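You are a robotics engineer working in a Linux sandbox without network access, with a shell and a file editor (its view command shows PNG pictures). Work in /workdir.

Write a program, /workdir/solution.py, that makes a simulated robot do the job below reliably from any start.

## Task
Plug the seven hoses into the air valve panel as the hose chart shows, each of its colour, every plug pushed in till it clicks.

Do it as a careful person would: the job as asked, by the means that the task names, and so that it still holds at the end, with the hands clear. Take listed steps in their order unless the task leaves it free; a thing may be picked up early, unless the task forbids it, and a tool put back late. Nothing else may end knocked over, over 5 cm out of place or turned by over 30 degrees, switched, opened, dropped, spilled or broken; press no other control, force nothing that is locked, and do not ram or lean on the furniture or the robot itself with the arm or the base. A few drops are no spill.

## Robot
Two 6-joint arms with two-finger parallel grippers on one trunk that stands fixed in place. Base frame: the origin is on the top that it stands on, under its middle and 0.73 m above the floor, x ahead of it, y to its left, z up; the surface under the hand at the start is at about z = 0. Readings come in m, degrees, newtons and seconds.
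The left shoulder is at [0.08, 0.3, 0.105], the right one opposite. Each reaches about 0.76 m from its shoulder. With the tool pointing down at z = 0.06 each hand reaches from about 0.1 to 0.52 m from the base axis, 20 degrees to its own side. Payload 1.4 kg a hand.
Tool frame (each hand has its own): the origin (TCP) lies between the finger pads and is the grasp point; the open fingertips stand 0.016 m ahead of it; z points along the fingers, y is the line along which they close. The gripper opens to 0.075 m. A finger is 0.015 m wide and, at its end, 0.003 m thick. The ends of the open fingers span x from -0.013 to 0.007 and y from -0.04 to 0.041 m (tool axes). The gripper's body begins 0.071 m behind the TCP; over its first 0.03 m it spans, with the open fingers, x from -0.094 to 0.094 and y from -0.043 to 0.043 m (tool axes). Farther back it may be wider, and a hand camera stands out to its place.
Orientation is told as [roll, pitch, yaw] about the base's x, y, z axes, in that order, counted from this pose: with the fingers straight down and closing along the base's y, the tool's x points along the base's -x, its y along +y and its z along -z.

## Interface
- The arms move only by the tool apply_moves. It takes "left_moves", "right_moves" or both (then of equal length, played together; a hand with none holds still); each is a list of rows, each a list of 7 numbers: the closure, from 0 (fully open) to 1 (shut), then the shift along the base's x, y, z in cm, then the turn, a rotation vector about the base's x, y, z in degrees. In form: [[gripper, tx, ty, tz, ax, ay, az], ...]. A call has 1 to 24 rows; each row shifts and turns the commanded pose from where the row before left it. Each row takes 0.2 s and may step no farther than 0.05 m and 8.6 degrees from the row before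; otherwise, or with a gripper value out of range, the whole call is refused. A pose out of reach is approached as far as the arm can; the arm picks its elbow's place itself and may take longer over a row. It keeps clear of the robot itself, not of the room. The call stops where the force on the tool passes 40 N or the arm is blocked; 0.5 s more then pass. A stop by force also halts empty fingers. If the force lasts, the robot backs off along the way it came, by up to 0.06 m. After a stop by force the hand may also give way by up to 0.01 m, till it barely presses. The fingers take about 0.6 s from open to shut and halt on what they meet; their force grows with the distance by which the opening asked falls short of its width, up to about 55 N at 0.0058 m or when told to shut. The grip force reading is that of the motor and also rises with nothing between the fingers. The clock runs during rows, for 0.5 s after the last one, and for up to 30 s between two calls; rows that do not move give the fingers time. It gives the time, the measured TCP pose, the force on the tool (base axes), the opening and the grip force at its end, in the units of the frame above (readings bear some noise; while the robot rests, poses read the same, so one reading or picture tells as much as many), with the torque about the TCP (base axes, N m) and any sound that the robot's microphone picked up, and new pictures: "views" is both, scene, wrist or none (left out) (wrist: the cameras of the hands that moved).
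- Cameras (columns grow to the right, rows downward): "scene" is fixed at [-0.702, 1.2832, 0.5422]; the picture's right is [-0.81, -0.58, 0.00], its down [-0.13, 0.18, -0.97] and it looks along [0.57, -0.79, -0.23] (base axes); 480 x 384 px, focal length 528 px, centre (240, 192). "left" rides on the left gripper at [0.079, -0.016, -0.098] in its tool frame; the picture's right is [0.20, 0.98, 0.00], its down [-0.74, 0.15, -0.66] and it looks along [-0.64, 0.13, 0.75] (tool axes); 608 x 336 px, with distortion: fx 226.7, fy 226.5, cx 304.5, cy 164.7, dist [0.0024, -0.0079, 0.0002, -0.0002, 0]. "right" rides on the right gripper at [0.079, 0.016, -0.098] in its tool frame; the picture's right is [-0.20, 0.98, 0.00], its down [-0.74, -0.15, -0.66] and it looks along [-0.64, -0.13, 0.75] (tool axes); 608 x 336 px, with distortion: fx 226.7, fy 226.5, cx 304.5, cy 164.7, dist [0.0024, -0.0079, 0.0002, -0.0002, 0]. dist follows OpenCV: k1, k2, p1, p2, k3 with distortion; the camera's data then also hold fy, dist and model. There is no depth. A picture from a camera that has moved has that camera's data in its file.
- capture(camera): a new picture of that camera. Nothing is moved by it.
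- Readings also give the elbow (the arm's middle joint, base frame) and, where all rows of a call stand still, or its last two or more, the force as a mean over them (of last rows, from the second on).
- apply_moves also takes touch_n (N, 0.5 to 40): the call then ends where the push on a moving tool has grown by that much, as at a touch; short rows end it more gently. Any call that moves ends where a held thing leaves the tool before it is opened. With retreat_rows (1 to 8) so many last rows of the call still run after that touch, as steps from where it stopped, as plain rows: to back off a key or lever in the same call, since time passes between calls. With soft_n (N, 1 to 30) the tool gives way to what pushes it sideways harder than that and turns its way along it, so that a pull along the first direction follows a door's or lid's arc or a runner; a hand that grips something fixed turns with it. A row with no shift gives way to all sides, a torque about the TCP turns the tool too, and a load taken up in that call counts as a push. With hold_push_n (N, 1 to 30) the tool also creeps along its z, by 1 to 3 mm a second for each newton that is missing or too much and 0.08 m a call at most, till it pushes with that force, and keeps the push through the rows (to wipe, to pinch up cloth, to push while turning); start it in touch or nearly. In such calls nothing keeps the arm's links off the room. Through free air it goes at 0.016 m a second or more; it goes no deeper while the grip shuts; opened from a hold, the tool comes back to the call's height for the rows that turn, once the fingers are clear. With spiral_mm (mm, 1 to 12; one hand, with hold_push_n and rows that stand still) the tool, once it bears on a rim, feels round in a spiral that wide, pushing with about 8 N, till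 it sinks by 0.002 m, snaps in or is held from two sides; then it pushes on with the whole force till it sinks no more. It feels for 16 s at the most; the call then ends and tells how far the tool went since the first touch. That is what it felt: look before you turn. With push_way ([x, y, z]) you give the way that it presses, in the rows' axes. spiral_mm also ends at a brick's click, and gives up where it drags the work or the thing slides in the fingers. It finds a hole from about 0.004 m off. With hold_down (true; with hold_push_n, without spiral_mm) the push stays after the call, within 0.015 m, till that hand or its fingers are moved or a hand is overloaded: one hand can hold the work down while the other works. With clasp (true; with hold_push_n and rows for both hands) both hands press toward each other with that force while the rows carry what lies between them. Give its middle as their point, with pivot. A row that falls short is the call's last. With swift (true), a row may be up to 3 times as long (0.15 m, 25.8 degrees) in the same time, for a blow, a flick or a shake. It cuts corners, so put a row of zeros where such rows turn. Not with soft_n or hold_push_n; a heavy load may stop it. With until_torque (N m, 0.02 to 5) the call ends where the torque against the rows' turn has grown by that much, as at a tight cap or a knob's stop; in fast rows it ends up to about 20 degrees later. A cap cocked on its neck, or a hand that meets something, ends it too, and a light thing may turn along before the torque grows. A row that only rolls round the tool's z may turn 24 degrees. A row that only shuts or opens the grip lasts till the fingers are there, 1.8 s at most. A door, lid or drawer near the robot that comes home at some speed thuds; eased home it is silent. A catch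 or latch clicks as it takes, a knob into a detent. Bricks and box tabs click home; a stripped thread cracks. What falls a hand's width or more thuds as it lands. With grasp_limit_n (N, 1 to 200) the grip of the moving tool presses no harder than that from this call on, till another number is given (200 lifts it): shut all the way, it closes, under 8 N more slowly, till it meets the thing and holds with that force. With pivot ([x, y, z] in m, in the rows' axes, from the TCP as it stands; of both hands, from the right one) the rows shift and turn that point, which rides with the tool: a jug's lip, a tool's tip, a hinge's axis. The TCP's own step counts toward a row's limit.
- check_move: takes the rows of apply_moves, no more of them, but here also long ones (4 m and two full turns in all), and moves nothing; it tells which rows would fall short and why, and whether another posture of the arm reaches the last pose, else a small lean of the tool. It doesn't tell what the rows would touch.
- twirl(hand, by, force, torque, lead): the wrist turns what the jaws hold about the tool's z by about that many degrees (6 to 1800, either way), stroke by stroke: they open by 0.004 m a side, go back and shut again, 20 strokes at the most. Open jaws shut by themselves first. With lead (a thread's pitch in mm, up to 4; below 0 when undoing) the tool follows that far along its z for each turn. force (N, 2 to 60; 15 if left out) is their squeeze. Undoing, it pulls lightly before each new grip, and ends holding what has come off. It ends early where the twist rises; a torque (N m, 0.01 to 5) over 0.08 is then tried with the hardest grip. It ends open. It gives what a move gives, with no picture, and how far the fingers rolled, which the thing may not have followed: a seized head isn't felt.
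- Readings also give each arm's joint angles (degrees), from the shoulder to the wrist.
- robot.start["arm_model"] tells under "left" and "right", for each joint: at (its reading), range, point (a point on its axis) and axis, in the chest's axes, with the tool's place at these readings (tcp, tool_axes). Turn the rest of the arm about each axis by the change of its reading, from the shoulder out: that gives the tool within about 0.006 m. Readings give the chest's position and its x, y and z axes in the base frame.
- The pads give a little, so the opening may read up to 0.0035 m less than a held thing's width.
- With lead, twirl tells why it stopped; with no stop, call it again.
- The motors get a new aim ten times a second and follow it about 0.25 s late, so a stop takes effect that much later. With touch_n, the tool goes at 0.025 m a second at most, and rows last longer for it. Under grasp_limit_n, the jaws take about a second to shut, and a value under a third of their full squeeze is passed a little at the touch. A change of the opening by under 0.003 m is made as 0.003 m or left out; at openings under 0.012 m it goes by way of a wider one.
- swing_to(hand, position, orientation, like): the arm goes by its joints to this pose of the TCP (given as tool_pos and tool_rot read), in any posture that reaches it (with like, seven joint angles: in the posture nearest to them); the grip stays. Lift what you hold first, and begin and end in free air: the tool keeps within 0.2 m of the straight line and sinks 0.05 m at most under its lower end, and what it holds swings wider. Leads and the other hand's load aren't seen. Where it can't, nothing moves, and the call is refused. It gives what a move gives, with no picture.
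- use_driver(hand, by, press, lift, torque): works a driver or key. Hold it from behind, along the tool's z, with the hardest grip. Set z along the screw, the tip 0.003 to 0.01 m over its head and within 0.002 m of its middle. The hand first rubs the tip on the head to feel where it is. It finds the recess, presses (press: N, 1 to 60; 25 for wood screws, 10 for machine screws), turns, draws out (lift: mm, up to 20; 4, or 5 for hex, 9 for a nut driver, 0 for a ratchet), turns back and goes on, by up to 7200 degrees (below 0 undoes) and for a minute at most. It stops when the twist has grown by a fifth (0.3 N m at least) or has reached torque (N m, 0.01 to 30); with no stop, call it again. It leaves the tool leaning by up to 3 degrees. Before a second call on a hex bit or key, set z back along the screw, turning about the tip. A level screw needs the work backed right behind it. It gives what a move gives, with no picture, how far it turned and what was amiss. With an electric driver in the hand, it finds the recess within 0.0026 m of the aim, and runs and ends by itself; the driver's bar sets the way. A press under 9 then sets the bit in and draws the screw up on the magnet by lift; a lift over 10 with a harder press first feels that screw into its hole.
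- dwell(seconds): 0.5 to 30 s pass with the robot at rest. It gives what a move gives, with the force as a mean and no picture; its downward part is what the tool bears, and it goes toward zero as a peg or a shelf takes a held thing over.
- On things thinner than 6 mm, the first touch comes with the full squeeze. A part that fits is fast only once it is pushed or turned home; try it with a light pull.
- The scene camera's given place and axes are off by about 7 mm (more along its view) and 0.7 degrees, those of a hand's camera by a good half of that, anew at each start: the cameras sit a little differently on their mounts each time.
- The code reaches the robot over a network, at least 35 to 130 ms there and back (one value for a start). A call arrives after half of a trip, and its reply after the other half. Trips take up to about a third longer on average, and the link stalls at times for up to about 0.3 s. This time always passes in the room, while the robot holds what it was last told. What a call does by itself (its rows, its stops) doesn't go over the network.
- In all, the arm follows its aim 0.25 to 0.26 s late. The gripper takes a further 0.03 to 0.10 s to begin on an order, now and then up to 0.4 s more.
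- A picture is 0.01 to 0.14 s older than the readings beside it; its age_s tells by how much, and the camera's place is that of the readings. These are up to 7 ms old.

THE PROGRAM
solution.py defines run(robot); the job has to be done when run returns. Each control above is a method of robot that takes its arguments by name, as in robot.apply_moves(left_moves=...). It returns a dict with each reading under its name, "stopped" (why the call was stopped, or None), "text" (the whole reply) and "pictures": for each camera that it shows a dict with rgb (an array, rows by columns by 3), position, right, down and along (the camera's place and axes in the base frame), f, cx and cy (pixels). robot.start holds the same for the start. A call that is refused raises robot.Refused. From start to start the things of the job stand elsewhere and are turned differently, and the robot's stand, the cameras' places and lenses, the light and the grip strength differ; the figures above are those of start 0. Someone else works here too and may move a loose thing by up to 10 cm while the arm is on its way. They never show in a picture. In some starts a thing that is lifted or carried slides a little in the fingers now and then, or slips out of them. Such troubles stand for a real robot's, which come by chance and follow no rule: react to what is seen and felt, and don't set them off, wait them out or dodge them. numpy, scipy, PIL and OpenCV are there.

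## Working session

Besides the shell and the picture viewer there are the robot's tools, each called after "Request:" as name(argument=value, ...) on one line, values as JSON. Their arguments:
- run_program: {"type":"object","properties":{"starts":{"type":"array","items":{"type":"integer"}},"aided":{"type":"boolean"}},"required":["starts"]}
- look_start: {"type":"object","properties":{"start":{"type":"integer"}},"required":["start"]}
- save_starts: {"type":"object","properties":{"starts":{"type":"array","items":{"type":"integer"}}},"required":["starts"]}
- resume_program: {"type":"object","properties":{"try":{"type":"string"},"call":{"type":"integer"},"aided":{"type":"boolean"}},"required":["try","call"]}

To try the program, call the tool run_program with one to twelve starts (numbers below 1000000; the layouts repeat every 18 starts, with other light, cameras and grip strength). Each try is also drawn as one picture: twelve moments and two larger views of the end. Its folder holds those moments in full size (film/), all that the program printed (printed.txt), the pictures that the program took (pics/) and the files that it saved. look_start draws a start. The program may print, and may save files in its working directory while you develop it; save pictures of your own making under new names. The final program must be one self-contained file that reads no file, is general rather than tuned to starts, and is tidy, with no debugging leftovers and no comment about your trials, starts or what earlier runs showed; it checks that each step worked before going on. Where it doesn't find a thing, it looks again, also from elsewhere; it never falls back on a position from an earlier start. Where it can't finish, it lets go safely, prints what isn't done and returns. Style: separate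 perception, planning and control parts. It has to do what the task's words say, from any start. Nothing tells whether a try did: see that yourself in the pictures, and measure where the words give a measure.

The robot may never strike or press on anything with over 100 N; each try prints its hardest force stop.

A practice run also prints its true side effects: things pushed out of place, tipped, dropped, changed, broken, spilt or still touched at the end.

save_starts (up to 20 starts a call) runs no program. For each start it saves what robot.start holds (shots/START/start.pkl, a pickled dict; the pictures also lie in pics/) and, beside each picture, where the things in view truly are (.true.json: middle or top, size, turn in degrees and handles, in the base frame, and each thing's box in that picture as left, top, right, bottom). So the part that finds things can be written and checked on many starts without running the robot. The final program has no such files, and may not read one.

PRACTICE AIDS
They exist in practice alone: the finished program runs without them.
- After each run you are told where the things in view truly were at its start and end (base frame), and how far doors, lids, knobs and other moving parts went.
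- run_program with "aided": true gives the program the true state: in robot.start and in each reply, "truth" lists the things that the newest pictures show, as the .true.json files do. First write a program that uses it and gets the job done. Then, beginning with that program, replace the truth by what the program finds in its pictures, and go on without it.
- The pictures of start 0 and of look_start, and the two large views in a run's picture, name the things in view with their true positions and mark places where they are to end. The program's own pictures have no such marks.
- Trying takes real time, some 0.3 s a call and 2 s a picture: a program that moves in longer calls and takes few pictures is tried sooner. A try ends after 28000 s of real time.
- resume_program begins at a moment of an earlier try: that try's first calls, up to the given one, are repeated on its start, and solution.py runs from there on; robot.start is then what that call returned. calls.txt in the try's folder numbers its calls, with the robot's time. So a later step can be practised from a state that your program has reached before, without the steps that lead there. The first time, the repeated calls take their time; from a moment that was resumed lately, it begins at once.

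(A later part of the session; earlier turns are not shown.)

```bash
cd /workdir; cat src/e_world.py src/f_plan.py | head -c 29500
```

```text
# ======================================================================================
# Planning: what stands where
# ======================================================================================

@functools.cache
def hand_model(side, opening):
    """The hand as boxes in the tool frame, points on them, and the room that each point needs."""
    x0, thickness, z0, z1 = FINGER_STEPS.T
    finger = np.c_[x0, 0 * x0 + 0.0075, 0 * x0 + opening / 2, thickness + opening / 2, z0, z1]

    def mirrored(boxes):
        return boxes[:, [0, 1, 3, 2, 4, 5]] * [1, 1, -1, -1, 1, 1]

    boxes = np.vstack([finger, mirrored(finger), HAND_BOXES if side == "left" else mirrored(HAND_BOXES)])
    points = np.vstack([grid(*[np.linspace(low, high, 2 + int((high - low) / 0.016)) for low, high in box.reshape(3, 2)])
                        for box in boxes])
    points = points[(box_distance(points, boxes).min(1) > -1e-6) & (points[:, 2] > -0.135)]
    return boxes, points, 0.06 * (FINGERTIP - points[:, 2])


@functools.cache
def solids(filled):
    """All that a hand can knock against on the panel, as boxes in the panel's frame."""
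    collars = [(x - 0.008, x + 0.008, y - 0.008, y + 0.008, 0, COLLAR_TOP) for x, y in SOCKETS.values()]
    return np.vstack([panel_boxes(filled), collars, np.r_[PLATE, 0, PLATE_TOP]])


def pair_up(plugs):
    """The pairs among plugs of one colour that lie like the two ends of one hose."""
    def misfit(a, b):
        gap = b.pose.p - a.pose.p
        return (abs(np.linalg.norm(gap) - PLUG_SPACING) / 0.03 + np.linalg.norm(a.axis - b.axis)
                + abs(gap @ (a.axis + b.axis)) / 0.1)

    def best(rest):
        if len(rest) < 2:
            return 0.0, []
        options = [best(rest[1:])]
        for other in rest[1:]:
            if misfit(rest[0], other) < 2:
                cost, pairs = best([plug for plug in rest[1:] if plug is not other])
                options.append((cost + misfit(rest[0], other) - 2, pairs + [(rest[0], other)]))
        return min(options, key=lambda option: option[0])

    return best(list(plugs)[:10])[1]


class World:
    """The panel with its seated plugs, the chart and the loose plugs, as far as they are known."""

    def __init__(self, calibration):
        self.calibration = calibration
        self.dot, self.seated, self.plugs = None, {}, []

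    def mouth(self, socket):
        return self.calibration.panel.apply(np.r_[SOCKETS[socket], COLLAR_TOP])

    def outlet(self, socket):
        """Where the hose leaves a plug that is seated in this socket."""
        return self.mouth(socket) + UP * (BODY_HALF - CONE_END)

    def seat(self, socket):
        return plug_pose(self.mouth(socket) + UP * BODY_HALF, -UP)

    def note(self, plug):
        """Enters a loose plug in place of what was known there; returns whether it is new."""
        twins = [other for other in self.loose(plug.colour) if np.linalg.norm(other.pose.p - plug.pose.p) < 0.015]
        self.forget(*twins)
        self.plugs.append(plug)
        return not twins

    def forget(self, *plugs):
        self.plugs = [plug for plug in self.plugs if plug not in plugs]

    def loose(self, colour):
        return [plug for plug in self.plugs if plug.colour == colour]

    def pairs(self):
        return [pair for colour in COLOURS for pair in pair_up(self.loose(colour))]

    def partner(self, plug):
        return next((b if a is plug else a for a, b in self.pairs() if plug in (a, b)), None)

    def ends(self, hose):
        return [socket for socket, other in self.seated.items() if other == hose]

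    def slack(self, anchor, point, way):
        """How much hose is left over if it runs from its socket to a point that it leaves in this direction."""
        chord = self.outlet(anchor) - point
        bends = np.arccos(np.clip([-unit(chord)[2], unit(chord) @ way], -1, 1))
        return HOSE_LENGTHS[self.seated[anchor].colour] - np.linalg.norm(chord) - 0.016 * (bends - np.sin(bends)).sum()

    def held_slack(self, anchor, tool, held, outlet):
        """The same for a hose that leaves the fingers on this side of the tool's x."""
        rear = held.apply(UP * CONE_END)
        gate = np.array([max(rear[0], 0.012) if outlet > 0 else min(rear[0], -0.008 - 0.7 * (PAD - rear)[2]),
                         0.0, rear[2] - 0.8 * (PAD - rear)[2]])
        return self.slack(anchor, tool.apply(gate), outlet * tool.R[:, 0]) - 1.3 * np.linalg.norm(gate - rear)

    def chart_gap(self, points):
        """Distance from the chart's stand; without its dot, from wherever it may be."""
        x, y, z = self.calibration.panel.local(points).T
        front, beside = PLATE[1] + 0.005, np.abs(y + 0.01) - 0.34
        if self.dot is not None:
            front = np.maximum(front, self.dot[0] - CHART_FOOT - 0.13 * np.abs(y - self.dot[1]))
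            beside = np.maximum(y - self.dot[1] - CHART_LEFT, self.dot[1] - CHART_RIGHT - y)
        ahead = (front - x) * math.cos(CHART_LEAN) + z * math.sin(CHART_LEAN)
        return np.max([ahead, beside, z - CHART_TOP], axis=0)

    def gaps(self, points):
        """Each point's distance from the nearest hard thing."""
        posts = np.linalg.norm(points[:, None, :2] - POSTS[:, :2], axis=2) - POSTS[:, 2]
        gaps = np.min([points[:, 2], self.chart_gap(points), np.maximum(posts, points[:, 2:] - POSTS[:, 3]).min(1)], 0)
        local = self.calibration.panel.local(points)
        near = (local[:, 2] < 0.11) & (np.abs(local[:, :2]) < (0.18, 0.22)).all(1)
        gaps[near] = np.minimum(gaps[near], box_distance(local[near], solids(tuple(self.seated))).min(1, initial=1.0))
        return gaps

    def clearance(self, side, tool, opening):
        _, points, room = hand_model(side, opening)
        return (self.gaps(tool.apply(points)) - room).min()

    def headroom(self, side, tool, opening):
        """How far the hand can sink before it meets the table or the panel."""
        points, boxes = self.calibration.panel.local(tool.apply(hand_model(side, opening)[1])), solids(tuple(self.seated))
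        over = ((points[:, None, :2] > boxes[:, [0, 2]]) & (points[:, None, :2] < boxes[:, [1, 3]])).all(2)
        return (points[:, 2] - (over * boxes[:, 5]).max(1)).min()

    def soft_things(self, without=None):
        """Points on the hoses and loose plugs, each with what it costs to touch it."""
        things = [(np.zeros((0, 3)), 0.0)]
        for hose in CHART:
            if len(self.ends(hose)) == 2:
                a, b = map(self.outlet, self.ends(hose))
                things.append((hose_curve(a, UP, b, UP, HOSE_LENGTHS[hose.colour]), 0.1))
        for a, b in self.pairs():
            if without not in (a, b):
                things.append((hose_curve(a.rear, -a.axis, b.rear, -b.axis, HOSE_LENGTHS[a.colour]), 0.5))
        things += [(plug.pose.apply(np.outer(np.linspace(CONE_END, STEM_END, 6), UP)), 1.0)
                   for plug in self.plugs if plug is not without]
        return things

    def hanging_hose(self, anchor, plug=None):
        """The same for a hose with one plug seated; without the other's place, wherever it may hang."""
        start, length = self.outlet(anchor), HOSE_LENGTHS[self.seated[anchor].colour]
        if plug is not None:
            return [(hose_curve(start, UP, plug.rear, -plug.axis, length), 0.15)]
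        return [(hose_curve(start, UP, start + 0.06 * heading(angle) - 0.02 * UP, UP, length), 0.05)
                for angle in np.arange(6) * math.pi / 3]


class SoftThings:
    """Tells how badly a hand would brush against things that give way."""

    def __init__(self, things):
        self.points = np.vstack([points for points, _ in things])
        self.weights = np.concatenate([np.full(len(points), weight) for points, weight in things])

    def cost(self, side, tool, opening, margin=0.01):
        local = tool.local(self.points)
        near = (np.abs(local - [0, 0, -0.08]) < np.add((0.1, 0.065, 0.1), margin)).all(1)
        gaps = box_distance(local[near], hand_model(side, opening)[0]).min(1, initial=1.0)
        return float(np.clip(1 - gaps / margin, 0, 1) @ self.weights[near])


# ======================================================================================
# Planning: ways, viewpoints, grasps and insertions
# ======================================================================================

def joint_line(start, end, step=7.0):
    """Joint readings on the straight way to the end, without the start."""
    count = math.ceil(np.abs(end - start).max() / step)
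    return [start + (end - start) * k / count for k in range(1, count + 1)]


def raised(kinematics, q, level, reach):
    """Joint readings with the tool at least this high and this far out, as nearly as the arm can."""
    tool = kinematics.forward(q)
    outward = max(0.0, reach - np.linalg.norm((tool.p - kinematics.base)[:2]))
    if tool.p[2] > level - 0.01 and not outward:
        return q
    out = heading(-kinematics.sign * math.radians(q[0]))
    for lean, inward in sorted(grid(np.arange(0, 0.9, 0.15), np.arange(0, 0.2, 0.025)).tolist(),
                               key=lambda option: option[0] + 12 * option[1]):
        lifted = kinematics.inverse(Pose(np.r_[tool.p[:2], max(level, tool.p[2])] + (outward - inward) * out,
                                         turn(np.cross(out, UP) * lean) @ tool.R))
        if lifted is not None and kinematics.margin(lifted) > 1:
            return lifted
    return q


def tautness(slack):
    """What it costs to leave a hose no more than this much slack."""
    return (max(0.0, 0.08 - slack) / 0.035) ** 2


def plan_route(world, soft, side, start, end, opening, held, leash, lift):
    """The joint path that lifts, crosses and lowers the hand with the least risk, or None.

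    leash is the socket of the held plug's hose and the side on which it leaves the fingers; lift is
    the least level of the crossing.
    """
    calibration, options = world.calibration, {}
    kinematics = calibration.kinematics[side]
    for reach, level in itertools.product((0.0, 0.22), np.maximum((0.0, 0.075, 0.1, 0.13, 0.17, 0.21, 0.26), lift)):
        stops = [start, raised(kinematics, start, level, reach), raised(kinematics, end, level, reach), end]
        if np.array(stops).tobytes() in options:
            continue
        path = [q for a, b in zip(stops, stops[1:]) for q in joint_line(a, b)] or [end]
        checked = [q for a, b in zip(stops, stops[1:]) for q in joint_line(a, b, 4.0)][:-1]
        cost, least = 0.03 * len(checked), 1.0
        for q in checked:
            tool = calibration.tool(side, q)
            gap = world.clearance(side, tool, opening)
            if held is not None:
                gap = min(gap, world.gaps((tool @ held).apply([UP * STEM_END]))[0] - 0.004)
            if leash is not None:
                cost += 0.2 * tautness(world.held_slack(leash[0], tool, held, leash[1]))
            cost += 3 * max(0.0, 1 - gap / 0.02) ** 2 + 0.3 * soft.cost(side, tool, opening, 0.02)
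            least = min(least, gap)
        options[np.array(stops).tobytes()] = (cost if least > -0.004 else np.inf, path)
    cost, path = min(options.values(), key=lambda option: option[0])
    return path if cost < np.inf else None


class Viewpoints:
    """Poses of one hand from which to look, and the choice of the next one."""

    def __init__(self, world, side, lens):
        """lens is a view from this hand, with the open fingers cut out."""
        self.world, self.side = world, side
        self.lens, self.tools, joints = lens.at(Pose(np.zeros(3), np.eye(3))), [], []
        kinematics = world.calibration.kinematics[side]
        for swing, reach, z, roll, lean in grid(kinematics.sign * np.radians(np.arange(-78, 91, 12)),
                                                np.arange(0.15, 0.5, 0.055), (0.11, 0.15, 0.21), np.radians((-90, -45, 0, 45, 90)), (0.0, 0.45)):
            R = leaning(swing, lean) @ turn(UP * roll)
            tool = Pose(np.r_[kinematics.base[:2], z] + reach * heading(swing), R)
            q = kinematics.inverse(tool)
            if q is not None and kinematics.margin(q) > 0:
                self.tools.append(tool)
                joints.append(q)
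        cameras = [tool @ world.calibration.mount(side) for tool in self.tools]
        self.joints, self.eyes = np.array(joints), np.array([camera.p for camera in cameras])
        self.axes = np.array([camera.R for camera in cameras])

    def sight(self, points):
        """For each pose and point: whether it is in the picture, and the ray to it."""
        rays = points - self.eyes[:, None]
        return self.lens.shows(rays @ self.axes, border=20), rays

    def best(self, gains, q, soft):
        """The best worth and pose among those that are free, given what each would show."""
        worth = gains / (1 + np.abs(self.joints - q)[:, :5].max(1) / 120 + np.abs(self.joints - q)[:, 5] / 300)
        best = (0.0, None)
        for k in np.argsort(-worth)[:400]:
            tool = self.tools[k]
            if worth[k] <= best[0]:
                break
            if (self.world.calibration.margin(self.side, tool) > 3
                    and self.world.clearance(self.side, tool, FULL_OPENING) > 0.02):
                value = worth[k] / (1 + 4 * soft.cost(self.side, tool, FULL_OPENING, 0.02))
                best = max(best, (value, tool), key=lambda option: option[0])
        return best

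    def to_cover(self, points, weights, q, soft):
        """The pose that shows the most of these places on the table."""
        shown, rays = self.sight(points)
        steep = np.linalg.norm(rays, axis=2) < np.minimum(0.36, -2.0 * rays[..., 2])
        return self.best((shown & steep) @ weights, q, soft)

    def to_inspect(self, points, views, q, soft):
        """The pose that shows these points from near by and from a new side."""
        shown, rays = self.sight(points)
        gains = shown * np.minimum(1, 0.2 / np.linalg.norm(rays, axis=2)) ** 2
        for view in views:
            parallax = np.linalg.norm(unit(rays) - unit(points - view.pose.p), axis=2)
            gains *= np.where(view.shows(points), np.minimum(1, parallax / 0.8), 1)
        panel, boxes = self.world.calibration.panel, panel_boxes(tuple(self.world.seated))
        for k in np.nonzero(gains.any(1))[0]:
            gains[k] *= first_hit(boxes, panel.local(self.eyes[k]), rays[k] @ panel.R) > 0.98
        return self.best(gains.sum(1), q, soft)


@dataclass
class Grasp:
    """A way to take a plug: with which hand, along which line, and how it then lies in the tool.

    outlet is the side of the tool's x on which the hose leaves the fingers.
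    """
    side: str
    plug: Plug
    closing: np.ndarray
    held: Pose
    outlet: int

    @property
    def tool(self):
        return tool_for(self.plug.pose.p, self.plug.axis, self.closing, self.held)


@dataclass
class Insertion:
    """How a plug goes into a socket.

    A hose's first plug is brought in low from the outset, so that the other one trails to the landing.
    """
    socket: int
    closing: np.ndarray
    outset: Pose = None
    landing: np.ndarray = None

    def tool(self, world, held, height=BODY_HALF - STEM_END):
        """The tool's pose with the plug's tip this high over the socket's mouth."""
        return tool_for(world.mouth(self.socket) + UP * (height + STEM_END), -UP, self.closing, held)


class MouthSearch:
    """The odds of where a socket's mouth truly is, given where the plug's tip has missed it."""

    def __init__(self, seen):
        self.places = seen + grid(*[np.arange(-4, 4.1, 0.25) * MM] * 2, [0.0])
        self.odds = self.bell(seen, 0.0008) + 0.08 * self.bell(seen, 0.002)

    def bell(self, middle, width):
        return np.exp(-0.5 * (np.linalg.norm((self.places - middle)[:, :2], axis=1) / width) ** 2)

    def missed(self, place):
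        self.odds *= 1 - 0.93 * np.minimum(1, 1.3 * self.bell(place, 0.0008))

    def best(self):
        size = math.isqrt(len(self.odds))
        return self.places[cv2.GaussianBlur(self.odds.reshape(size, size), (0, 0), 2.5).argmax()]


@dataclass
class Swivel:
    """A push against a block's wall that turns the plug between the pads until it points down."""
    spot: np.ndarray
    inward: np.ndarray
    sense: int
    slope: float
    angle: float

    TIP_HEIGHT = 0.012

    def pose(self, world, held, share, gap=0.0):
        """The tool's pose, the plug in the tool and its tip when this share of the turn is done."""
        panel = world.calibration.panel
        inward, slope = panel.R @ self.inward, self.slope + share * (math.pi / 2 - self.slope)
        sin, cos = math.sin(slope), math.cos(slope)
        off = max(STEM_RADIUS * sin, 0.0068 * sin - (STEM_END - BODY_HALF) * cos) + gap
        tip = panel.apply(self.spot) - inward * off + UP * (self.TIP_HEIGHT + STEM_RADIUS * cos)
        held, axis = swivelled(held, (1 - share) * hold_angle(held) + share * self.angle), inward * cos - UP * sin
        return tool_for(tip - STEM_END * axis, axis, self.sense * skew(UP) @ inward, held), held, tip


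class Planner:
    """Chooses how to bring the next plug of a hose into a socket.

    A hose is begun at an outer socket, so that its other plug comes to lie on free table; where its own
    sockets do not serve, the first plug waits in another one and is moved last. Each choice comes with a
    cost; daring adds chance to the costs, so that a new try differs from one that failed.
    """

    NO_LANDING, WAITING = 15.0, 3.0
    SPOTS = [(np.r_[a + (b - a) * t, 0.0], heading(wall[4])) for wall in WALLS for a, b in [(wall[:2], wall[2:4])]
             for t in np.linspace(0, 1, 2 + int(np.linalg.norm(b - a) / 0.025))]

    def __init__(self, world, hose, daring=0.0):
        self.world, self.hose, self.length = world, hose, HOSE_LENGTHS[hose.colour]
        self.random, self.daring = np.random.default_rng(int(1000 * daring)), daring
        self.soft, self.anchor = SoftThings(world.soft_things()), next(iter(world.ends(hose)), None)
        self.sockets = [n for n in hose.sockets if n not in world.seated]
        if self.anchor is None:
            self.sockets = [n for n in self.sockets if n in OUTER_SOCKETS]
            if min(map(self.socket_cost, self.sockets), default=np.inf) > 2 * self.WAITING + 2:
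                self.sockets = [n for n in OUTER_SOCKETS if n not in world.seated and min(
                    np.linalg.norm(SOCKETS[n] - SOCKETS[m]) for m in hose.sockets) < self.length - 0.1]

    def pose_cost(self, side, tool, opening, soft, squeeze=0.0):
        """What speaks against a pose; it may lie by the squeeze too low."""
        margin = self.world.calibration.margin(side, tool)
        if margin < 3:
            return np.inf
        clearance = self.world.clearance(side, tool.shifted(1.5 * squeeze * UP), opening) - 0.5 * squeeze
        if clearance < 0:
            return np.inf
        return (max(0.0, 1 - margin / 12) + max(0.0, 1 - clearance / 0.005) + soft.cost(side, tool, opening)
                + self.daring * self.random.random())

    def leash_cost(self, tool, held, outlet):
        slack = 1.0 if self.anchor is None else self.world.held_slack(self.anchor, tool, held, outlet)
        return tautness(slack) if slack > 0.025 else np.inf

    def landing_cost(self, place, way):
        """How hard it would be to take the hose's free plug and insert it, if it lay here and pointed this way."""
        world = self.world
        edge = box_distance(world.calibration.panel.local([place]), np.r_[PLATE, -1, 1][None])[0, 0]
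        if edge < 0 or world.chart_gap(place[None])[0] < 0.06:
            return np.inf
        cost = 3 * max(0.0, 1 - edge / 0.05) + np.clip(
            1 - np.linalg.norm(self.soft.points - place, axis=1) / 0.06, 0, 1) @ self.soft.weights / 4
        for aside in (-0.03, 0.03):
            centre, closing, options = place + aside * np.cross(UP, way), np.cross(UP, way), [self.NO_LANDING]
            for side, sign, degrees in itertools.product(SIDES, (1, -1), (170, 150, 10)):
                tool = tool_for(centre, unit(way - 0.2 * UP), sign * closing, holding(math.radians(degrees), END_HOLD))
                taking = self.pose_cost(side, tool, PICK_OPENING, self.soft, 0.005) if tool.R[2, 2] < 0 else np.inf
                if taking < min(options):
                    options.append(taking + self.ending_cost(side, degrees, 1 if degrees > 90 else -1))
            cost += min(options) / 2
        return cost

    def landings(self):
        """Where the hose's free plug had best lie: costs and places."""
        mouth, options = self.world.mouth(self.anchor) * (1, 1, 0), []
        seated = np.reshape([self.world.mouth(n) * (1, 1, 0) - mouth for n in self.world.seated if n != self.anchor], (-1, 3))
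        for angle, distance in grid(np.radians(np.arange(0, 360, 15)), np.arange(self.length - TRAIL_SLACK, 0.12, -0.045)):
            way = heading(angle)
            across = np.linalg.norm(seated - np.outer(np.clip(seated @ way, 0, distance), way), axis=1)
            place = mouth + distance * way + UP * 0.01
            options.append((self.landing_cost(place, way) + np.clip(1.5 - across / 0.03, 0, 1).sum(), place))
        return sorted((option for option in options if option[0] < np.inf), key=lambda option: option[0])

    @property
    def best_landing(self):
        return min([self.NO_LANDING] + [cost for cost, _ in self.landings])

    @functools.cache
    def sequel(self, socket):
        """The planner for the hose's other plug once this one is in the socket."""
        world = copy.copy(self.world)
        world.seated = {**world.seated, socket: self.hose}
        return Planner(world, self.hose, self.daring)

    def laid_out(self, side, held, insertion, tool):
        """The insertion with the best outset and landing for a hand now at this pose, with their cost."""
        mouth, base = self.world.mouth(insertion.socket), self.world.calibration.kinematics[side].base
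        best = (np.inf, insertion)
        for cost, place in self.sequel(insertion.socket).landings:
            cost += 2 * np.linalg.norm(place - tool.p)
            for beyond in (0.04, 0.015, -0.01) if cost < best[0] else ():
                centre = place + beyond * unit((place - mouth) * (1, 1, 0)) + UP * 0.075
                swing = np.angle(complex(*(centre - base)[:2]) / complex(*(mouth - base)[:2]))
                for lean in (0.0, 0.3, -0.3):
                    axis = turn(lean * unit(np.cross(centre - base, UP))) @ -UP
                    outset = tool_for(centre, axis, turn(UP * swing) @ insertion.closing, held)
                    total = cost + 20 * (0.04 - beyond) + abs(lean) + self.pose_cost(side, outset, 0.013, self.soft)
                    if total < best[0]:
                        best = (total, Insertion(insertion.socket, insertion.closing, outset, place))
        return best

    @functools.cache
    def socket_cost(self, socket):
        """What the rest of the hose will cost once this plug is in the socket."""
        if self.anchor is None:
            return self.sequel(socket).best_landing + self.WAITING * (socket not in self.hose.sockets)
        return sum(min(self.reach_cost(side, self.anchor) + self.reach_cost(side, last) for side in SIDES)
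                   for last in self.sockets if last != socket)

    def reach_cost(self, side, socket):
        margin = max(self.world.calibration.margin(side, Insertion(socket, heading(angle)).tool(
            self.world, holding(1.2, END_HOLD), 0.02)) for angle in np.arange(12) * math.pi / 6)
        return min(self.NO_LANDING, max(0.0, 15 - margin) ** 2 / 50)

    def lay_down(self, side, held, outlet, tool):
        """The pose over free table at which a hand that is now at this pose had best let go of a plug, or None."""
        landings = (self.sequel(min(self.sockets, key=self.socket_cost)) if self.anchor is None else self).landings
        best = (np.inf, None)
        for (cost, place), angle in itertools.product(landings[:8], np.radians(np.arange(0, 360, 30))):
            pose = Pose(place + 0.06 * UP, leaning(angle, 0.0))
            cost += (self.pose_cost(side, pose, PICK_OPENING, self.soft) + self.leash_cost(pose, held, outlet)
                     + 2 * np.linalg.norm(place - tool.p) + 0.2 * np.linalg.norm(turn_between(tool.R, pose.R)))
            best = min(best, (cost, pose), key=lambda option: option[0])
        return best[1]

    def distance_cost(self, place):
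        """What it costs to bring a plug from this place to the best of the sockets."""
        costs = np.array([self.socket_cost(socket) for socket in self.sockets])
        return (5 * np.linalg.norm([self.world.mouth(socket) - place for socket in self.sockets], axis=1)
                + costs - costs.min()).min()

    def insertions(self, side, held, outlet):
        """All ways to push this held plug home, with their costs."""
        options, kinematics = [], self.world.calibration.kinematics[side]
        for socket, angle in itertools.product(self.sockets, np.radians(np.arange(0, 360, 15))):
            insertion = Insertion(socket, heading(angle))
            tool = insertion.tool(self.world, held)
            if self.world.calibration.margin(side, tool.shifted(0.03 * UP)) < 2:
                continue
            cost = self.pose_cost(side, tool, 0.025, self.soft) + self.leash_cost(tool, held, outlet)
            if cost < np.inf:
                _, at, axes = kinematics.chain(kinematics.inverse(tool))
                levers = np.cross(axes[3:], self.world.mouth(socket) - at[3:])[:, 2]
                options.append((cost + self.socket_cost(socket) + (np.linalg.norm(levers) / 0.07) ** 2, insertion))
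        return options

    @functools.cache
    def insertion_cost(self, side, degrees, outlet):
        if not UPRIGHT[0] < math.radians(degrees) < UPRIGHT[1]:
            return np.inf
        return min((cost for cost, _ in self.insertions(side, holding(math.radians(degrees), END_HOLD), outlet)),
                   default=np.inf)

    def insertion(self, side, held, outlet, q):
        """The best insertion from these joint readings, with its cost."""
        kinematics, best = self.world.calibration.kinematics[side], (np.inf, np.inf, None)
        options = [(cost + ((kinematics.inverse(insertion.tool(self.world, held))[5] - q[5]) / 150) ** 2, cost, insertion)
                   for cost, insertion in self.insertions(side, held, outlet)]
        options.sort(key=lambda option: option[0])
        for socket in self.sockets:
            for total, cost, insertion in [option for option in options if option[2].socket == socket][:3]:
                if self.anchor is None:
                    extra, insertion = self.laid_out(side, held, insertion, kinematics.forward(q))
                    total += min(extra, self.NO_LANDING) - self.sequel(socket).best_landing
                best = min(best, (total, cost, insertion), key=lambda option: option[0])
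        return best[1:]

    @functools.cache
    def wall_cost(self, side, spot, sense, slope, degrees):
        """The cost of standing at a wall with the plug at this slope and at this angle in the tool."""
        swivel = Swivel(*self.SPOTS[spot], sense, math.radians(slope), 0.0)
        tool, held, _ = swivel.pose(self.world, holding(math.radians(degrees), END_HOLD), 0.0)
        if self.world.calibration.margin(side, tool.shifted(0.03 * UP)) < 2:
            return np.inf
        return (self.pose_cost(side, tool, 0.013, self.soft) + 0.5 * max(0.0, 0.9 + tool.R[2, 2]) / 0.1
                + 0.5 * self.leash_cost(tool, held, sense))

    def swivels(self, side, degrees):
        """All ways to stand a plug upright that lies at this angle in the tool; costs include the insertion."""
        options, sense = [], 1 if degrees > 85 else -1
        for spot, slope in itertools.product(range(len(self.SPOTS)), (25, 40, 55)):
            start = self.wall_cost(side, spot, sense, slope, degrees)
            start += 0.6 * self.distance_cost(self.world.calibration.panel.apply(self.SPOTS[spot][0]))
            for end in (60, 70, 80, 90):
                if start < np.inf and sense * (degrees - end) >= 15:
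                    cost = start + self.insertion_cost(side, end, sense) + 1.0 + (end < 70)
                    if cost < np.inf:
                        options.append((cost + self.wall_cost(side, spot, sense, 90, end),
                                        Swivel(*self.SPOTS[spot], sense, math.radians(slope), math.radians(end))))
        return [option for option in options if option[0] < np.inf]

    def swivel(self, side, held, q):
        """The best swivel from these joint readings, with its cost."""
        calibration = self.world.calibration

        def total(option):
            start = calibration.kinematics[side].inverse(option[1].pose(self.world, held, 0.0)[0])
            return np.inf if start is None else option[0] + (np.abs(start - q).max() / 150) ** 2

        for cost, swivel in sorted(self.swivels(side, 5 * round(math.degrees(hold_angle(held)) / 5)), key=total):
            tools = [swivel.pose(self.world, held, share)[0] for share in np.linspace(0, 1, 6)]
            if all(calibration.margin(side, tool) > 1 and self.world.clearance(side, tool, 0.013) > -0.001
                   for tool in tools):
                return cost, swivel
        return np.inf, None

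    @functools.cache
    def ending_cost(self
```

```bash
cd /workdir; sed -n '/def ending_cost/,$p' src/f_plan.py; cat src/g_arm.py src/h_hand.py
```

```text
    def ending_cost(self, side, degrees, outlet):
        return min([self.insertion_cost(side, degrees, outlet)] + [cost for cost, _ in self.swivels(side, degrees)])

    def grasps(self, plug):
        """All ways to take the plug, with their costs."""
        hose = [] if self.anchor is None else self.world.hanging_hose(self.anchor, plug)
        soft, options = SoftThings(self.world.soft_things(plug) + hose), []
        back = -plug.axis if self.anchor is None else 0.5 * unit(self.world.outlet(self.anchor) - plug.rear) - plug.axis
        for degrees, spin in itertools.product(range(-30, 211, 10), np.radians(np.arange(0, 360, 10))):
            closing = plug.pose.R @ heading(spin)
            for along in (END_HOLD, MIDDLE_HOLD) if 60 <= degrees <= 110 else (END_HOLD,):
                held = holding(math.radians(degrees), along)
                tool = tool_for(plug.pose.p, plug.axis, closing, held)
                if tool.R[2, 2] > -0.7:
                    continue
                for side in SIDES:
                    cost = self.pose_cost(side, tool, PICK_OPENING, soft, 0.0055)
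                    above = tool.shifted(0.04 * approach_way(plug, tool))
                    if cost < np.inf:
                        cost += 0.5 * self.pose_cost(side, above, PICK_OPENING, soft) + 0.5 * abs(closing[2])
                        grasp = Grasp(side, plug, closing, held, 1 if back @ tool.R[:, 0] > 0 else -1)
                        options.append((cost + 0.5 * (along == END_HOLD), degrees, grasp))
        return options

    def grasp(self, plugs, active):
        """The best grasp on any of the plugs, with its cost; the active side is preferred."""
        best = (np.inf, None)
        options = [(cost + distance + 0.4 * (grasp.side != active), degrees, grasp)
                   for plug in plugs for distance in [self.distance_cost(plug.pose.p)]
                   for cost, degrees, grasp in self.grasps(plug)]
        for cost, degrees, grasp in sorted(options, key=lambda option: option[0]):
            if cost < best[0]:
                direct = hold_place(grasp.held) > END_HOLD + MM
                rest = (self.insertion_cost if direct else self.ending_cost)(grasp.side, degrees, grasp.outlet)
                best = min(best, (cost + rest, grasp), key=lambda option: option[0])
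        return best


def approach_way(plug, tool):
    """The direction from which the open fingers come to a plug."""
    return UP if abs(plug.axis[2]) < 0.4 else unit(UP - 2 * tool.R[:, 2])


# ======================================================================================
# Control
# ======================================================================================

def read_pose(reply, side):
    R = Rotation.from_euler("xyz", reply[side + "_tool_rot"], degrees=True).as_matrix()
    return Pose(np.array(reply[side + "_tool_pos"]), R @ np.diag([-1.0, 1.0, -1.0]))


def line(start, end, step=0.03, angle=0.11):
    """Poses on the straight way to the end, without the start."""
    twist = start.twist_to(end)
    count = max(1, math.ceil(np.linalg.norm(twist[:3]) / step), math.ceil(np.linalg.norm(twist[3:]) / angle))
    return [start.moved(twist * k / count) for k in range(1, count + 1)]


class Arm:
    """Moves one tool to true poses; each joint is led by as much as its friction holds it back."""

    FRICTION = np.array([0.39, 0.88, 0.92, 0.72, 0.53, 0.54])
    STIFFNESS = np.radians([80.0, 80.0, 80.0, 10.0, 10.0, 10.0])
    SHOULDER = np.eye(6)[1]

    def __init__(self, robot, side, calibration):
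        self.robot, self.side, self.calibration = robot, side, calibration
        self.kinematics = calibration.kinematics[side]
        self.lead, self.load, self.closure, self.clicks = np.zeros(6), np.zeros(6), 0.0, 0
        self._read(robot.start)
        self.goal = self.q

    def _read(self, reply):
        self.reply = reply
        self.q = self.kinematics.inverse(read_pose(reply, self.side))
        self.width = reply[self.side + "_grip_width"]
        self.force = np.array(reply[self.side + "_contact_force"])
        self.clicks += "snap" in reply["text"] or "click" in reply["text"]
        self.calibration.arm_moved(self.side, self.q)

    @property
    def tool(self):
        return self.calibration.tool(self.side, self.q)

    def _rows(self, path, loads, eagerness):
        """Rows that lead the joints along a path, with the aim and the lead that they end on."""
        rows, lead, last = [], self.lead, self.goal
        aim = self.kinematics.forward(last + lead + self.load)
        for q, load in zip(path, loads):
            lead = np.clip(lead + eagerness * (q - last), -self.FRICTION, self.FRICTION)
            last = q
            for pose in line(aim, self.kinematics.forward(q + lead + load), 0.048, 0.145):
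                twist = aim.twist_to(pose)
                rows.append([self.closure, *(twist[:3] * 100), *np.degrees(twist[3:])])
                aim = pose
        return rows, lead

    def load_for(self, q, point, force):
        """How far the joints' aims must lie ahead for the tool to press with a force at a point."""
        _, at, axes = self.kinematics.chain(q)
        return np.cross(axes, point - at) @ force / self.STIFFNESS

    def send(self, rows, **options):
        moves = {self.side + "_moves": [[float(v) for v in row] for row in rows]}
        self._read(self.robot.apply_moves(**moves, **options))
        return self.reply

    def still(self, count=1):
        return [[self.closure, 0, 0, 0, 0, 0, 0]] * count

    def follow(self, path, loads=None, rest=2, touching=False, eagerness=8, **options):
        """Runs through joint readings; returns why it was stopped, or None.

        In free air it starts from where the arm is; in touch, from where it was last aimed.
        """
        if not touching:
            self.goal = self.q
        loads = [np.zeros(6)] * len(path) if loads is None else loads
        rows, self.lead = self._rows(path, loads, eagerness)
        rows += self.still(rest)
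        self.goal, self.load = path[-1], loads[-1]
        for first in range(0, len(rows), 24):
            stopped = self.send(rows[first:first + 24], **options)["stopped"]
            if stopped:
                self.goal, self.load = self.q, np.zeros(6)
                if "now the measured one" in stopped:
                    self.lead = np.zeros(6)
                return stopped
        return None

    def dip_way(self, point):
        """How a point of the tool moves for each degree that the shoulder alone lowers it."""
        _, at, axes = self.kinematics.chain(self.q)
        return np.cross(axes[1], point - at[1]) * math.pi / 180

    def dip(self, point, depth, force, touching=False):
        """Lowers a point by the shoulder alone, with the other joints at ease, so that it keeps its way."""
        start = self.goal if touching else self.q
        step = self.SHOULDER * (depth / -self.dip_way(point)[2] + self.load_for(self.q, point, -force * UP))
        self.follow([start + step * share for share in (0.2, 0.5, 1)], [(self.SHOULDER - 1) * self.lead] * 3,
                    rest=1, touching=touching, eagerness=1e4)

    def rise(self, point, height):
        """Ends a dip and lifts the point by this much."""
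        shoulder = self.q + height / self.dip_way(point)[2]
        self.follow([np.where(self.SHOULDER, shoulder, self.goal)], [self.load], rest=1, touching=True, eagerness=1e4)

    def nudge(self, point, twist):
        """Shifts and turns a point a little before a dip, with as few joints reversing as can be."""
        _, at, axes = self.kinematics.chain(self.q)
        weights, way = np.diag([1, 1, 0.35, 0.02, 0.02, 0.005]), self.dip_way(point)
        weights[:2, 2] = -way[:2] / way[2]
        effect = math.pi / 180 * weights @ np.vstack([np.cross(axes, point - at).T, axes.T])
        doubt, options = (effect ** 2).sum(0), []
        for used in grid(*[(0, 1)] * 6):
            step = np.linalg.solve((effect * used).T @ (effect * used) + np.diag(0.06 * doubt),
                                   (effect * used).T @ weights @ twist)
            turning = np.abs(np.sign(step) - self.lead / self.FRICTION) * used
            options.append((((effect @ step - weights @ twist) ** 2).sum()
                            + doubt @ (0.06 * step ** 2 + 0.01 * turning ** 2 + 0.015 * used), step * used))
        step = min(options, key=lambda option: option[0])[1]
        self.follow([self.q + step], [-self.lead * (step == 0)], rest=1, eagerness=1e4)

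    def grip(self, opening, force=200):
        self.closure = 1 - opening / FULL_OPENING
        self.send(self.still(), grasp_limit_n=force)

    def picture(self):
        """What the hand's camera shows past the gripper, posed in the tool frame."""
        view = View(self.robot.capture(camera=self.side)["pictures"][self.side]).at(self.calibration.mount(self.side))
        return view.cut_off(gripper_horizon(view, self.side, self.width))


class Trouble(Exception):
    """A step has not worked out."""


class Stuck(Trouble):
    """Another try at the same step would fare no better."""


class Hand:
    """What one arm can do: travel, look, and take, stand up, insert and put back a plug."""

    LIGHT_GRIP = 5
    # Where the plug's tip is set down on a socket's collar, across and along the fingers.
    COLLAR_SPOTS = np.array([(5, 0), (-5, 0), (0, 5), (5, 0)]) * MM
    # Steps of a push: how far the plug's tip is aimed under the socket's mouth, the force, and a lean.
    PUSH = ([(0.005, 1, 0, 0)] * 2
            + [(0.007, 4, 0, 0), (0.009, 8, 0, 0), (0.011, 12, 0, 0), (0.012, 16, 0, 0), (0.014, 20, 0, 0)])
    FIRM_PUSH = [(0.015, 24, 0, 0), (0.015, 27, 0, 0)]
    WOBBLE = [(0.014, 24, 0.045 * math.cos(a), 0.045 * math.sin(a)) for a in np.arange(12) * math.pi / 5] + FIRM_PUSH

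    def __init__(self, arm, world):
        self.arm, self.world, self.side, self.calibration = arm, world, arm.side, world.calibration
        self.held = self.grasp = self.leash = self.viewpoints = None
        self.last_angle = math.inf

    def joints(self, tool):
        q = self.calibration.joints(self.side, tool)
        if q is None or self.arm.kinematics.margin(q) < -1:
            raise Trouble("a pose is out of reach")
        return q

    def run(self, path, **options):
        stopped = self.arm.follow(path, **options)
        if stopped or np.abs(self.arm.q - path[-1]).max() > 6:
            raise Trouble(f"the {self.side} arm was held up")

    def glide(self, tool, step=0.015, **options):
        self.run([self.joints(pose) for pose in line(self.arm.tool, tool, step)], **options)

    def settle(self, tool, tolerance):
        for _ in range(4):
            if np.linalg.norm((self.arm.tool.p - tool.p) * (1, 1, 0.4)) > tolerance:
                self.glide(tool)

    def feel_down(self, tool, step=0.004):
        """Goes towards a pose until something is touched; returns whether it was."""
        path = [self.joints(pose) for pose in line(self.arm.tool, tool, step)]
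        return bool(self.arm.follow(path, rest=0, touch_n=3))

    def back_off(self, shift):
        """Eases any push, then moves by as much of the shift as is in reach."""
        tool = self.arm.tool
        poses = itertools.takewhile(lambda pose: self.calibration.margin(self.side, pose) > 0,
                                    line(tool, tool.shifted(shift), 0.012))
        self.arm.follow([self.arm.q] + [self.joints(pose) for pose in poses], touching=True)

    def travel(self, tool, things, opening=None, lift=0.0):
        """Goes to a pose through free air, keeping off these soft things as far as can be."""
        if opening is not None:
            self.arm.closure = 1 - opening / FULL_OPENING
        width = 0.013 if self.held is not None else round(FULL_OPENING * (1 - self.arm.closure), 3)
        path = plan_route(self.world, SoftThings(things), self.side, self.arm.q, self.joints(tool), width,
                          self.held, self.leash, lift)
        if path is None:
            raise Trouble(f"no free way for the {self.side} hand")
        self.run(path)

    def look(self):
        """A view from this hand, after the panel in it has been used to tell where the hand is."""
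        view = self.arm.picture()
        self.calibration.see_panel(self.side, self.arm.q, view, tuple(self.world.seated))
        return view.at(self.calibration.camera(self.side, self.arm.q))

    def find_again(self, grasp, drop=0.0):
        """Updates the grasp from a new view; drop is how much higher the hand was reckoned than it is."""
        view = self.look()
        plug = refind_plug(view.at(view.pose.shifted(-drop * UP)), grasp.plug)
        if plug is not None:
            grasp.plug.pose = plug.pose
        return plug is not None

    def take(self, grasp, things):
        """Takes a plug and lifts it."""
        way = approach_way(grasp.plug, grasp.tool)
        self.travel(grasp.tool.shifted(0.045 * way), things, PICK_OPENING)
        if not self.find_again(grasp):
            self.world.forget(grasp.plug)
            raise Trouble(f"the {grasp.plug.colour} plug is no longer where it was")
        for correction in range(3):
            drop = self.reach_for(grasp, way)
            if correction == 2 or not self.find_again(grasp, drop):
                break
            error = grasp.tool.p - self.arm.tool.p
            if np.linalg.norm((error - grasp.closing * 0.6 * (error @ grasp.closing))[:2]) < 0.0025:
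                break
        if self.arm.tool.p[2] - drop > grasp.tool.p[2] + 0.006:
            raise Trouble("the fingers did not get down to the plug")
        self.arm.grip(0.0)
        if not 0.0105 < self.arm.width < 0.0155:
            raise Trouble("the fingers did not close on the plug's body")
        seen = self.arm.tool.shifted(-drop * UP).inverse() @ grasp.plug.pose
        self.held = Pose(seen.p * (1, 0, 1), spin_frame(seen.R[:, 2] * (1, 0, 1), np.array([0.0, 1.0, 0.0])))
        self.grasp, self.last_angle = grasp, math.inf
        self.back_off(0.04 * UP)

    def reach_for(self, grasp, way):
        """Brings the open fingers round the plug; returns the hand's error in height, if it touched."""
        room = self.world.headroom(self.side, grasp.tool, PICK_OPENING)
        if room > 0.002:
            self.glide(grasp.tool, 0.008)
            self.settle(grasp.tool, 0.002)
            return 0.0
        above = grasp.tool.shifted(-room * UP + 0.008 * way)
        if np.linalg.norm(self.arm.tool.p - above.p) < 0.02:
            self.back_off(0.006 * UP)
        self.glide(above, 0.008)
        if not self.feel_down(grasp.tool.shifted(-(room + 0.012) * UP)):
            return 0.0
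        return self.world.headroom(self.side, self.arm.tool, PICK_OPENING)

    @property
    def tip(self):
        return (self.arm.tool @ self.held).apply(UP * STEM_END)

    def measure_held(self, view, miss):
        """Measures how the plug lies between the fingers; keeps what was known where it is hidden."""
        if self.arm.width < 0.0095:
            raise Trouble("the plug has slipped out")
        view = view.at(self.calibration.mount(self.side))
        held, clear = fit_held_plug(view, self.grasp.plug.colour, self.held, miss)
        if held is None or (clear and not -0.0155 < hold_place(held) < 0.003):
            raise Trouble("the plug does not sit well in the fingers")
        upright = UPRIGHT[0] < hold_angle(held) < UPRIGHT[1]
        confirmed, self.last_angle = abs(hold_angle(held) - self.last_angle) < 0.06, hold_angle(held)
        self.held = held if clear or confirmed or not upright else slid_to(view, self.held, miss)

    def see_held(self):
        self.measure_held(self.look(), off_pads)

    def see_held_again(self):
        """The same for a plug whose distance from the camera is already known."""
        eye, before = self.calibration.mount(self.side).p, self.held

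        def distance(held):
            return np.linalg.norm(held.apply(UP * BODY_HALF) - eye)

        self.measure_held(self.look(), lambda held: distance(held) - distance(before))

    def see_pressed(self):
        """A view, and the tool's pose by that view, while a push bends the arm."""
        view, calibration = self.arm.picture(), self.calibration.strained(self.side)
        calibration.see_panel(self.side, self.arm.q, view, tuple(self.world.seated))
        return view, calibration.tool(self.side, self.arm.q)

    def stand_up(self, swivel, things):
        """Turns the plug between the pads against a wall until it points straight down."""
        self.travel(swivel.pose(self.world, self.held, 0.0, 0.008)[0].shifted(0.025 * UP), things)
        before = hold_angle(self.held)
        self.see_held()
        if abs(hold_angle(self.held) - before) > 0.3:
            return
        self.arm.grip(0.0, self.LIGHT_GRIP)
        self.glide(swivel.pose(self.world, self.held, 0.0, 0.006)[0], 0.008)
        inward, path, loads = self.calibration.panel.R @ swivel.inward, [], []
        for share, gap, force in ([(0, 0.003, 0), (0, 0, 1.5), (0, 0, 2.5), (0, 0, 2.5)]
                                  + [(share, 0, 2.5) for share in np.linspace(0, 1, 17)[1:]] + [(1, 0, 3.5)]):
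            tool, held, tip = swivel.pose(self.world, self.held, share, gap)
            path.append(self.joints(tool))
            loads.append(self.arm.load_for(path[-1], tip, inward * force))
        self.run(path, loads=loads)
        self.held = held
        self.arm.grip(0.0)
        self.back_off(0.035 * UP - 0.008 * inward)
        self.see_held()

    def hover(self, target, height, tolerance):
        """Brings the plug's tip to a height from which a dip sets it on a point."""
        for count in range(5):
            way, lean = self.arm.dip_way(self.tip), np.cross(UP, (self.arm.tool @ self.held).R[:, 2])
            error = target + way / way[2] * height - self.tip
            aside = np.linalg.norm(error - way / way[2] * error[2])
            if aside < tolerance * (1 + 0.2 * count) and -0.005 < error[2] < 0.7 * height:
                return
            self.arm.nudge(self.tip, np.r_[error, unit(lean) * max(0.0, np.linalg.norm(lean) - 0.035)])

    def dip(self, depth, force, touching=False):
        """Sets the plug's tip down; returns how far it then seems to be under the socket's mouth."""
        self.arm.dip(self.tip, depth + (0 if touching else self.tip[2] - COLLAR_TOP), force, touching)
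        return COLLAR_TOP - self.tip[2]

    def rise(self, height):
        self.arm.rise(self.tip, COLLAR_TOP + height - self.tip[2])

    def gauge(self, spot):
        """Rests the plug's tip on a collar, which tells how far it is from the camera; False if it is not felt."""
        self.hover(spot, 0.006, 0.001)
        if abs(self.dip(0.005, 3)) > 0.005:
            self.rise(0.008)
            self.see_held()
            return False
        view, tool = self.see_pressed()
        self.measure_held(view, lambda held: (tool @ held).apply(UP * STEM_END)[2] - COLLAR_TOP)
        self.rise(0.004)
        return True

    def peck(self, socket):
        """Sets the tip down where the mouth most likely is, again and again; returns whether the stem sank in."""
        self.hover(self.world.mouth(socket), 0.003, 0.0015)
        self.look()
        search = MouthSearch(self.world.mouth(socket))
        for _ in range(7):
            self.hover(search.best(), 0.003, 0.0005)
            depth, landed = self.dip(0.003, 2.5), self.tip
            if not -0.0005 < depth < 0.0008 and (depth > 0.0033 or self.dip(0.001, 6, True) > 0.003):
                return True
            search.missed(landed)
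            self.rise(0.0035)
        return False

    def find_mouth(self, insertion):
        """Feels for the socket until the stem sinks in."""
        for spot in self.COLLAR_SPOTS @ [insertion.closing, np.cross(insertion.closing, UP)]:
            if self.gauge(self.world.mouth(insertion.socket) + spot) and self.peck(insertion.socket):
                return
        self.back_off(0.03 * UP)
        raise Trouble(f"the mouth of socket {insertion.socket} was not found")

    def press(self, entry, steps, touching=True):
        """Holds the plug upright about its tip, which has entered at this place, and pushes it down."""
        path, loads = [], []
        for depth, force, *lean in steps:
            axis = unit(np.r_[lean, -1])
            path.append(self.joints(tool_for(entry.p - depth * UP - STEM_END * axis, axis, entry.R[:, 0], self.held)))
            loads.append(self.arm.load_for(path[-1], entry.p, -UP * force))
        self.arm.follow(path, loads, rest=1, touching=touching)

    def push_home(self):
        """Pushes a plug whose stem has entered till it clicks, then eases off; returns whether it did."""
        entry, clicks = Pose(np.r_[self.tip[:2], COLLAR_TOP], (self.arm.tool @ self.held).R), self.arm.clicks
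        self.press(entry, self.PUSH, False)
        if self.arm.clicks == clicks:
            self.press(entry, self.FIRM_PUSH)
        if self.arm.clicks == clicks:
            self.press(entry, [(0.008, 3, 0, 0)])
            self.see_held_again()
            self.press(entry, self.PUSH[3:] + self.WOBBLE)
        self.press(entry, [(0.013, 0, 0, 0)])
        return self.arm.clicks > clicks

    def insert(self, insertion, things):
        """Pushes the plug into the socket till it clicks; returns False if it has to be planned anew."""
        if insertion.outset is not None:
            self.travel(insertion.outset, things, lift=HANGING_HEIGHT)
        self.travel(insertion.tool(self.world, self.held, 0.014).shifted(0.005 * insertion.closing), things)
        self.see_held()
        if min(self.calibration.margin(self.side, insertion.tool(self.world, self.held, height))
               for height in (0.006, -0.014)) < 1:
            return False
        self.find_mouth(insertion)
        if not self.push_home():
            self.back_off(0.04 * UP)
            raise Trouble(f"the plug did not click in socket {insertion.socket}")
        self.release()
        return True

    def release(self):
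        self.arm.grip(0.025)
        self.held = self.grasp = self.leash = None
        self.back_off(0.045 * unit(UP - self.arm.tool.R[:, 2]))

    def put_down(self, tool, things):
        """Sets a plug that is still held down from this pose, or else from where the hand is, and lets go."""
        if self.arm.width > 0.003:
            with contextlib.suppress(Trouble):
                if tool is not None:
                    self.travel(tool, things)
            with contextlib.suppress(Trouble):
                room = self.world.headroom(self.side, self.arm.tool, PICK_OPENING)
                self.feel_down(self.arm.tool.shifted(-min(room - 0.004, self.tip[2]) * UP))
        self.release()
```

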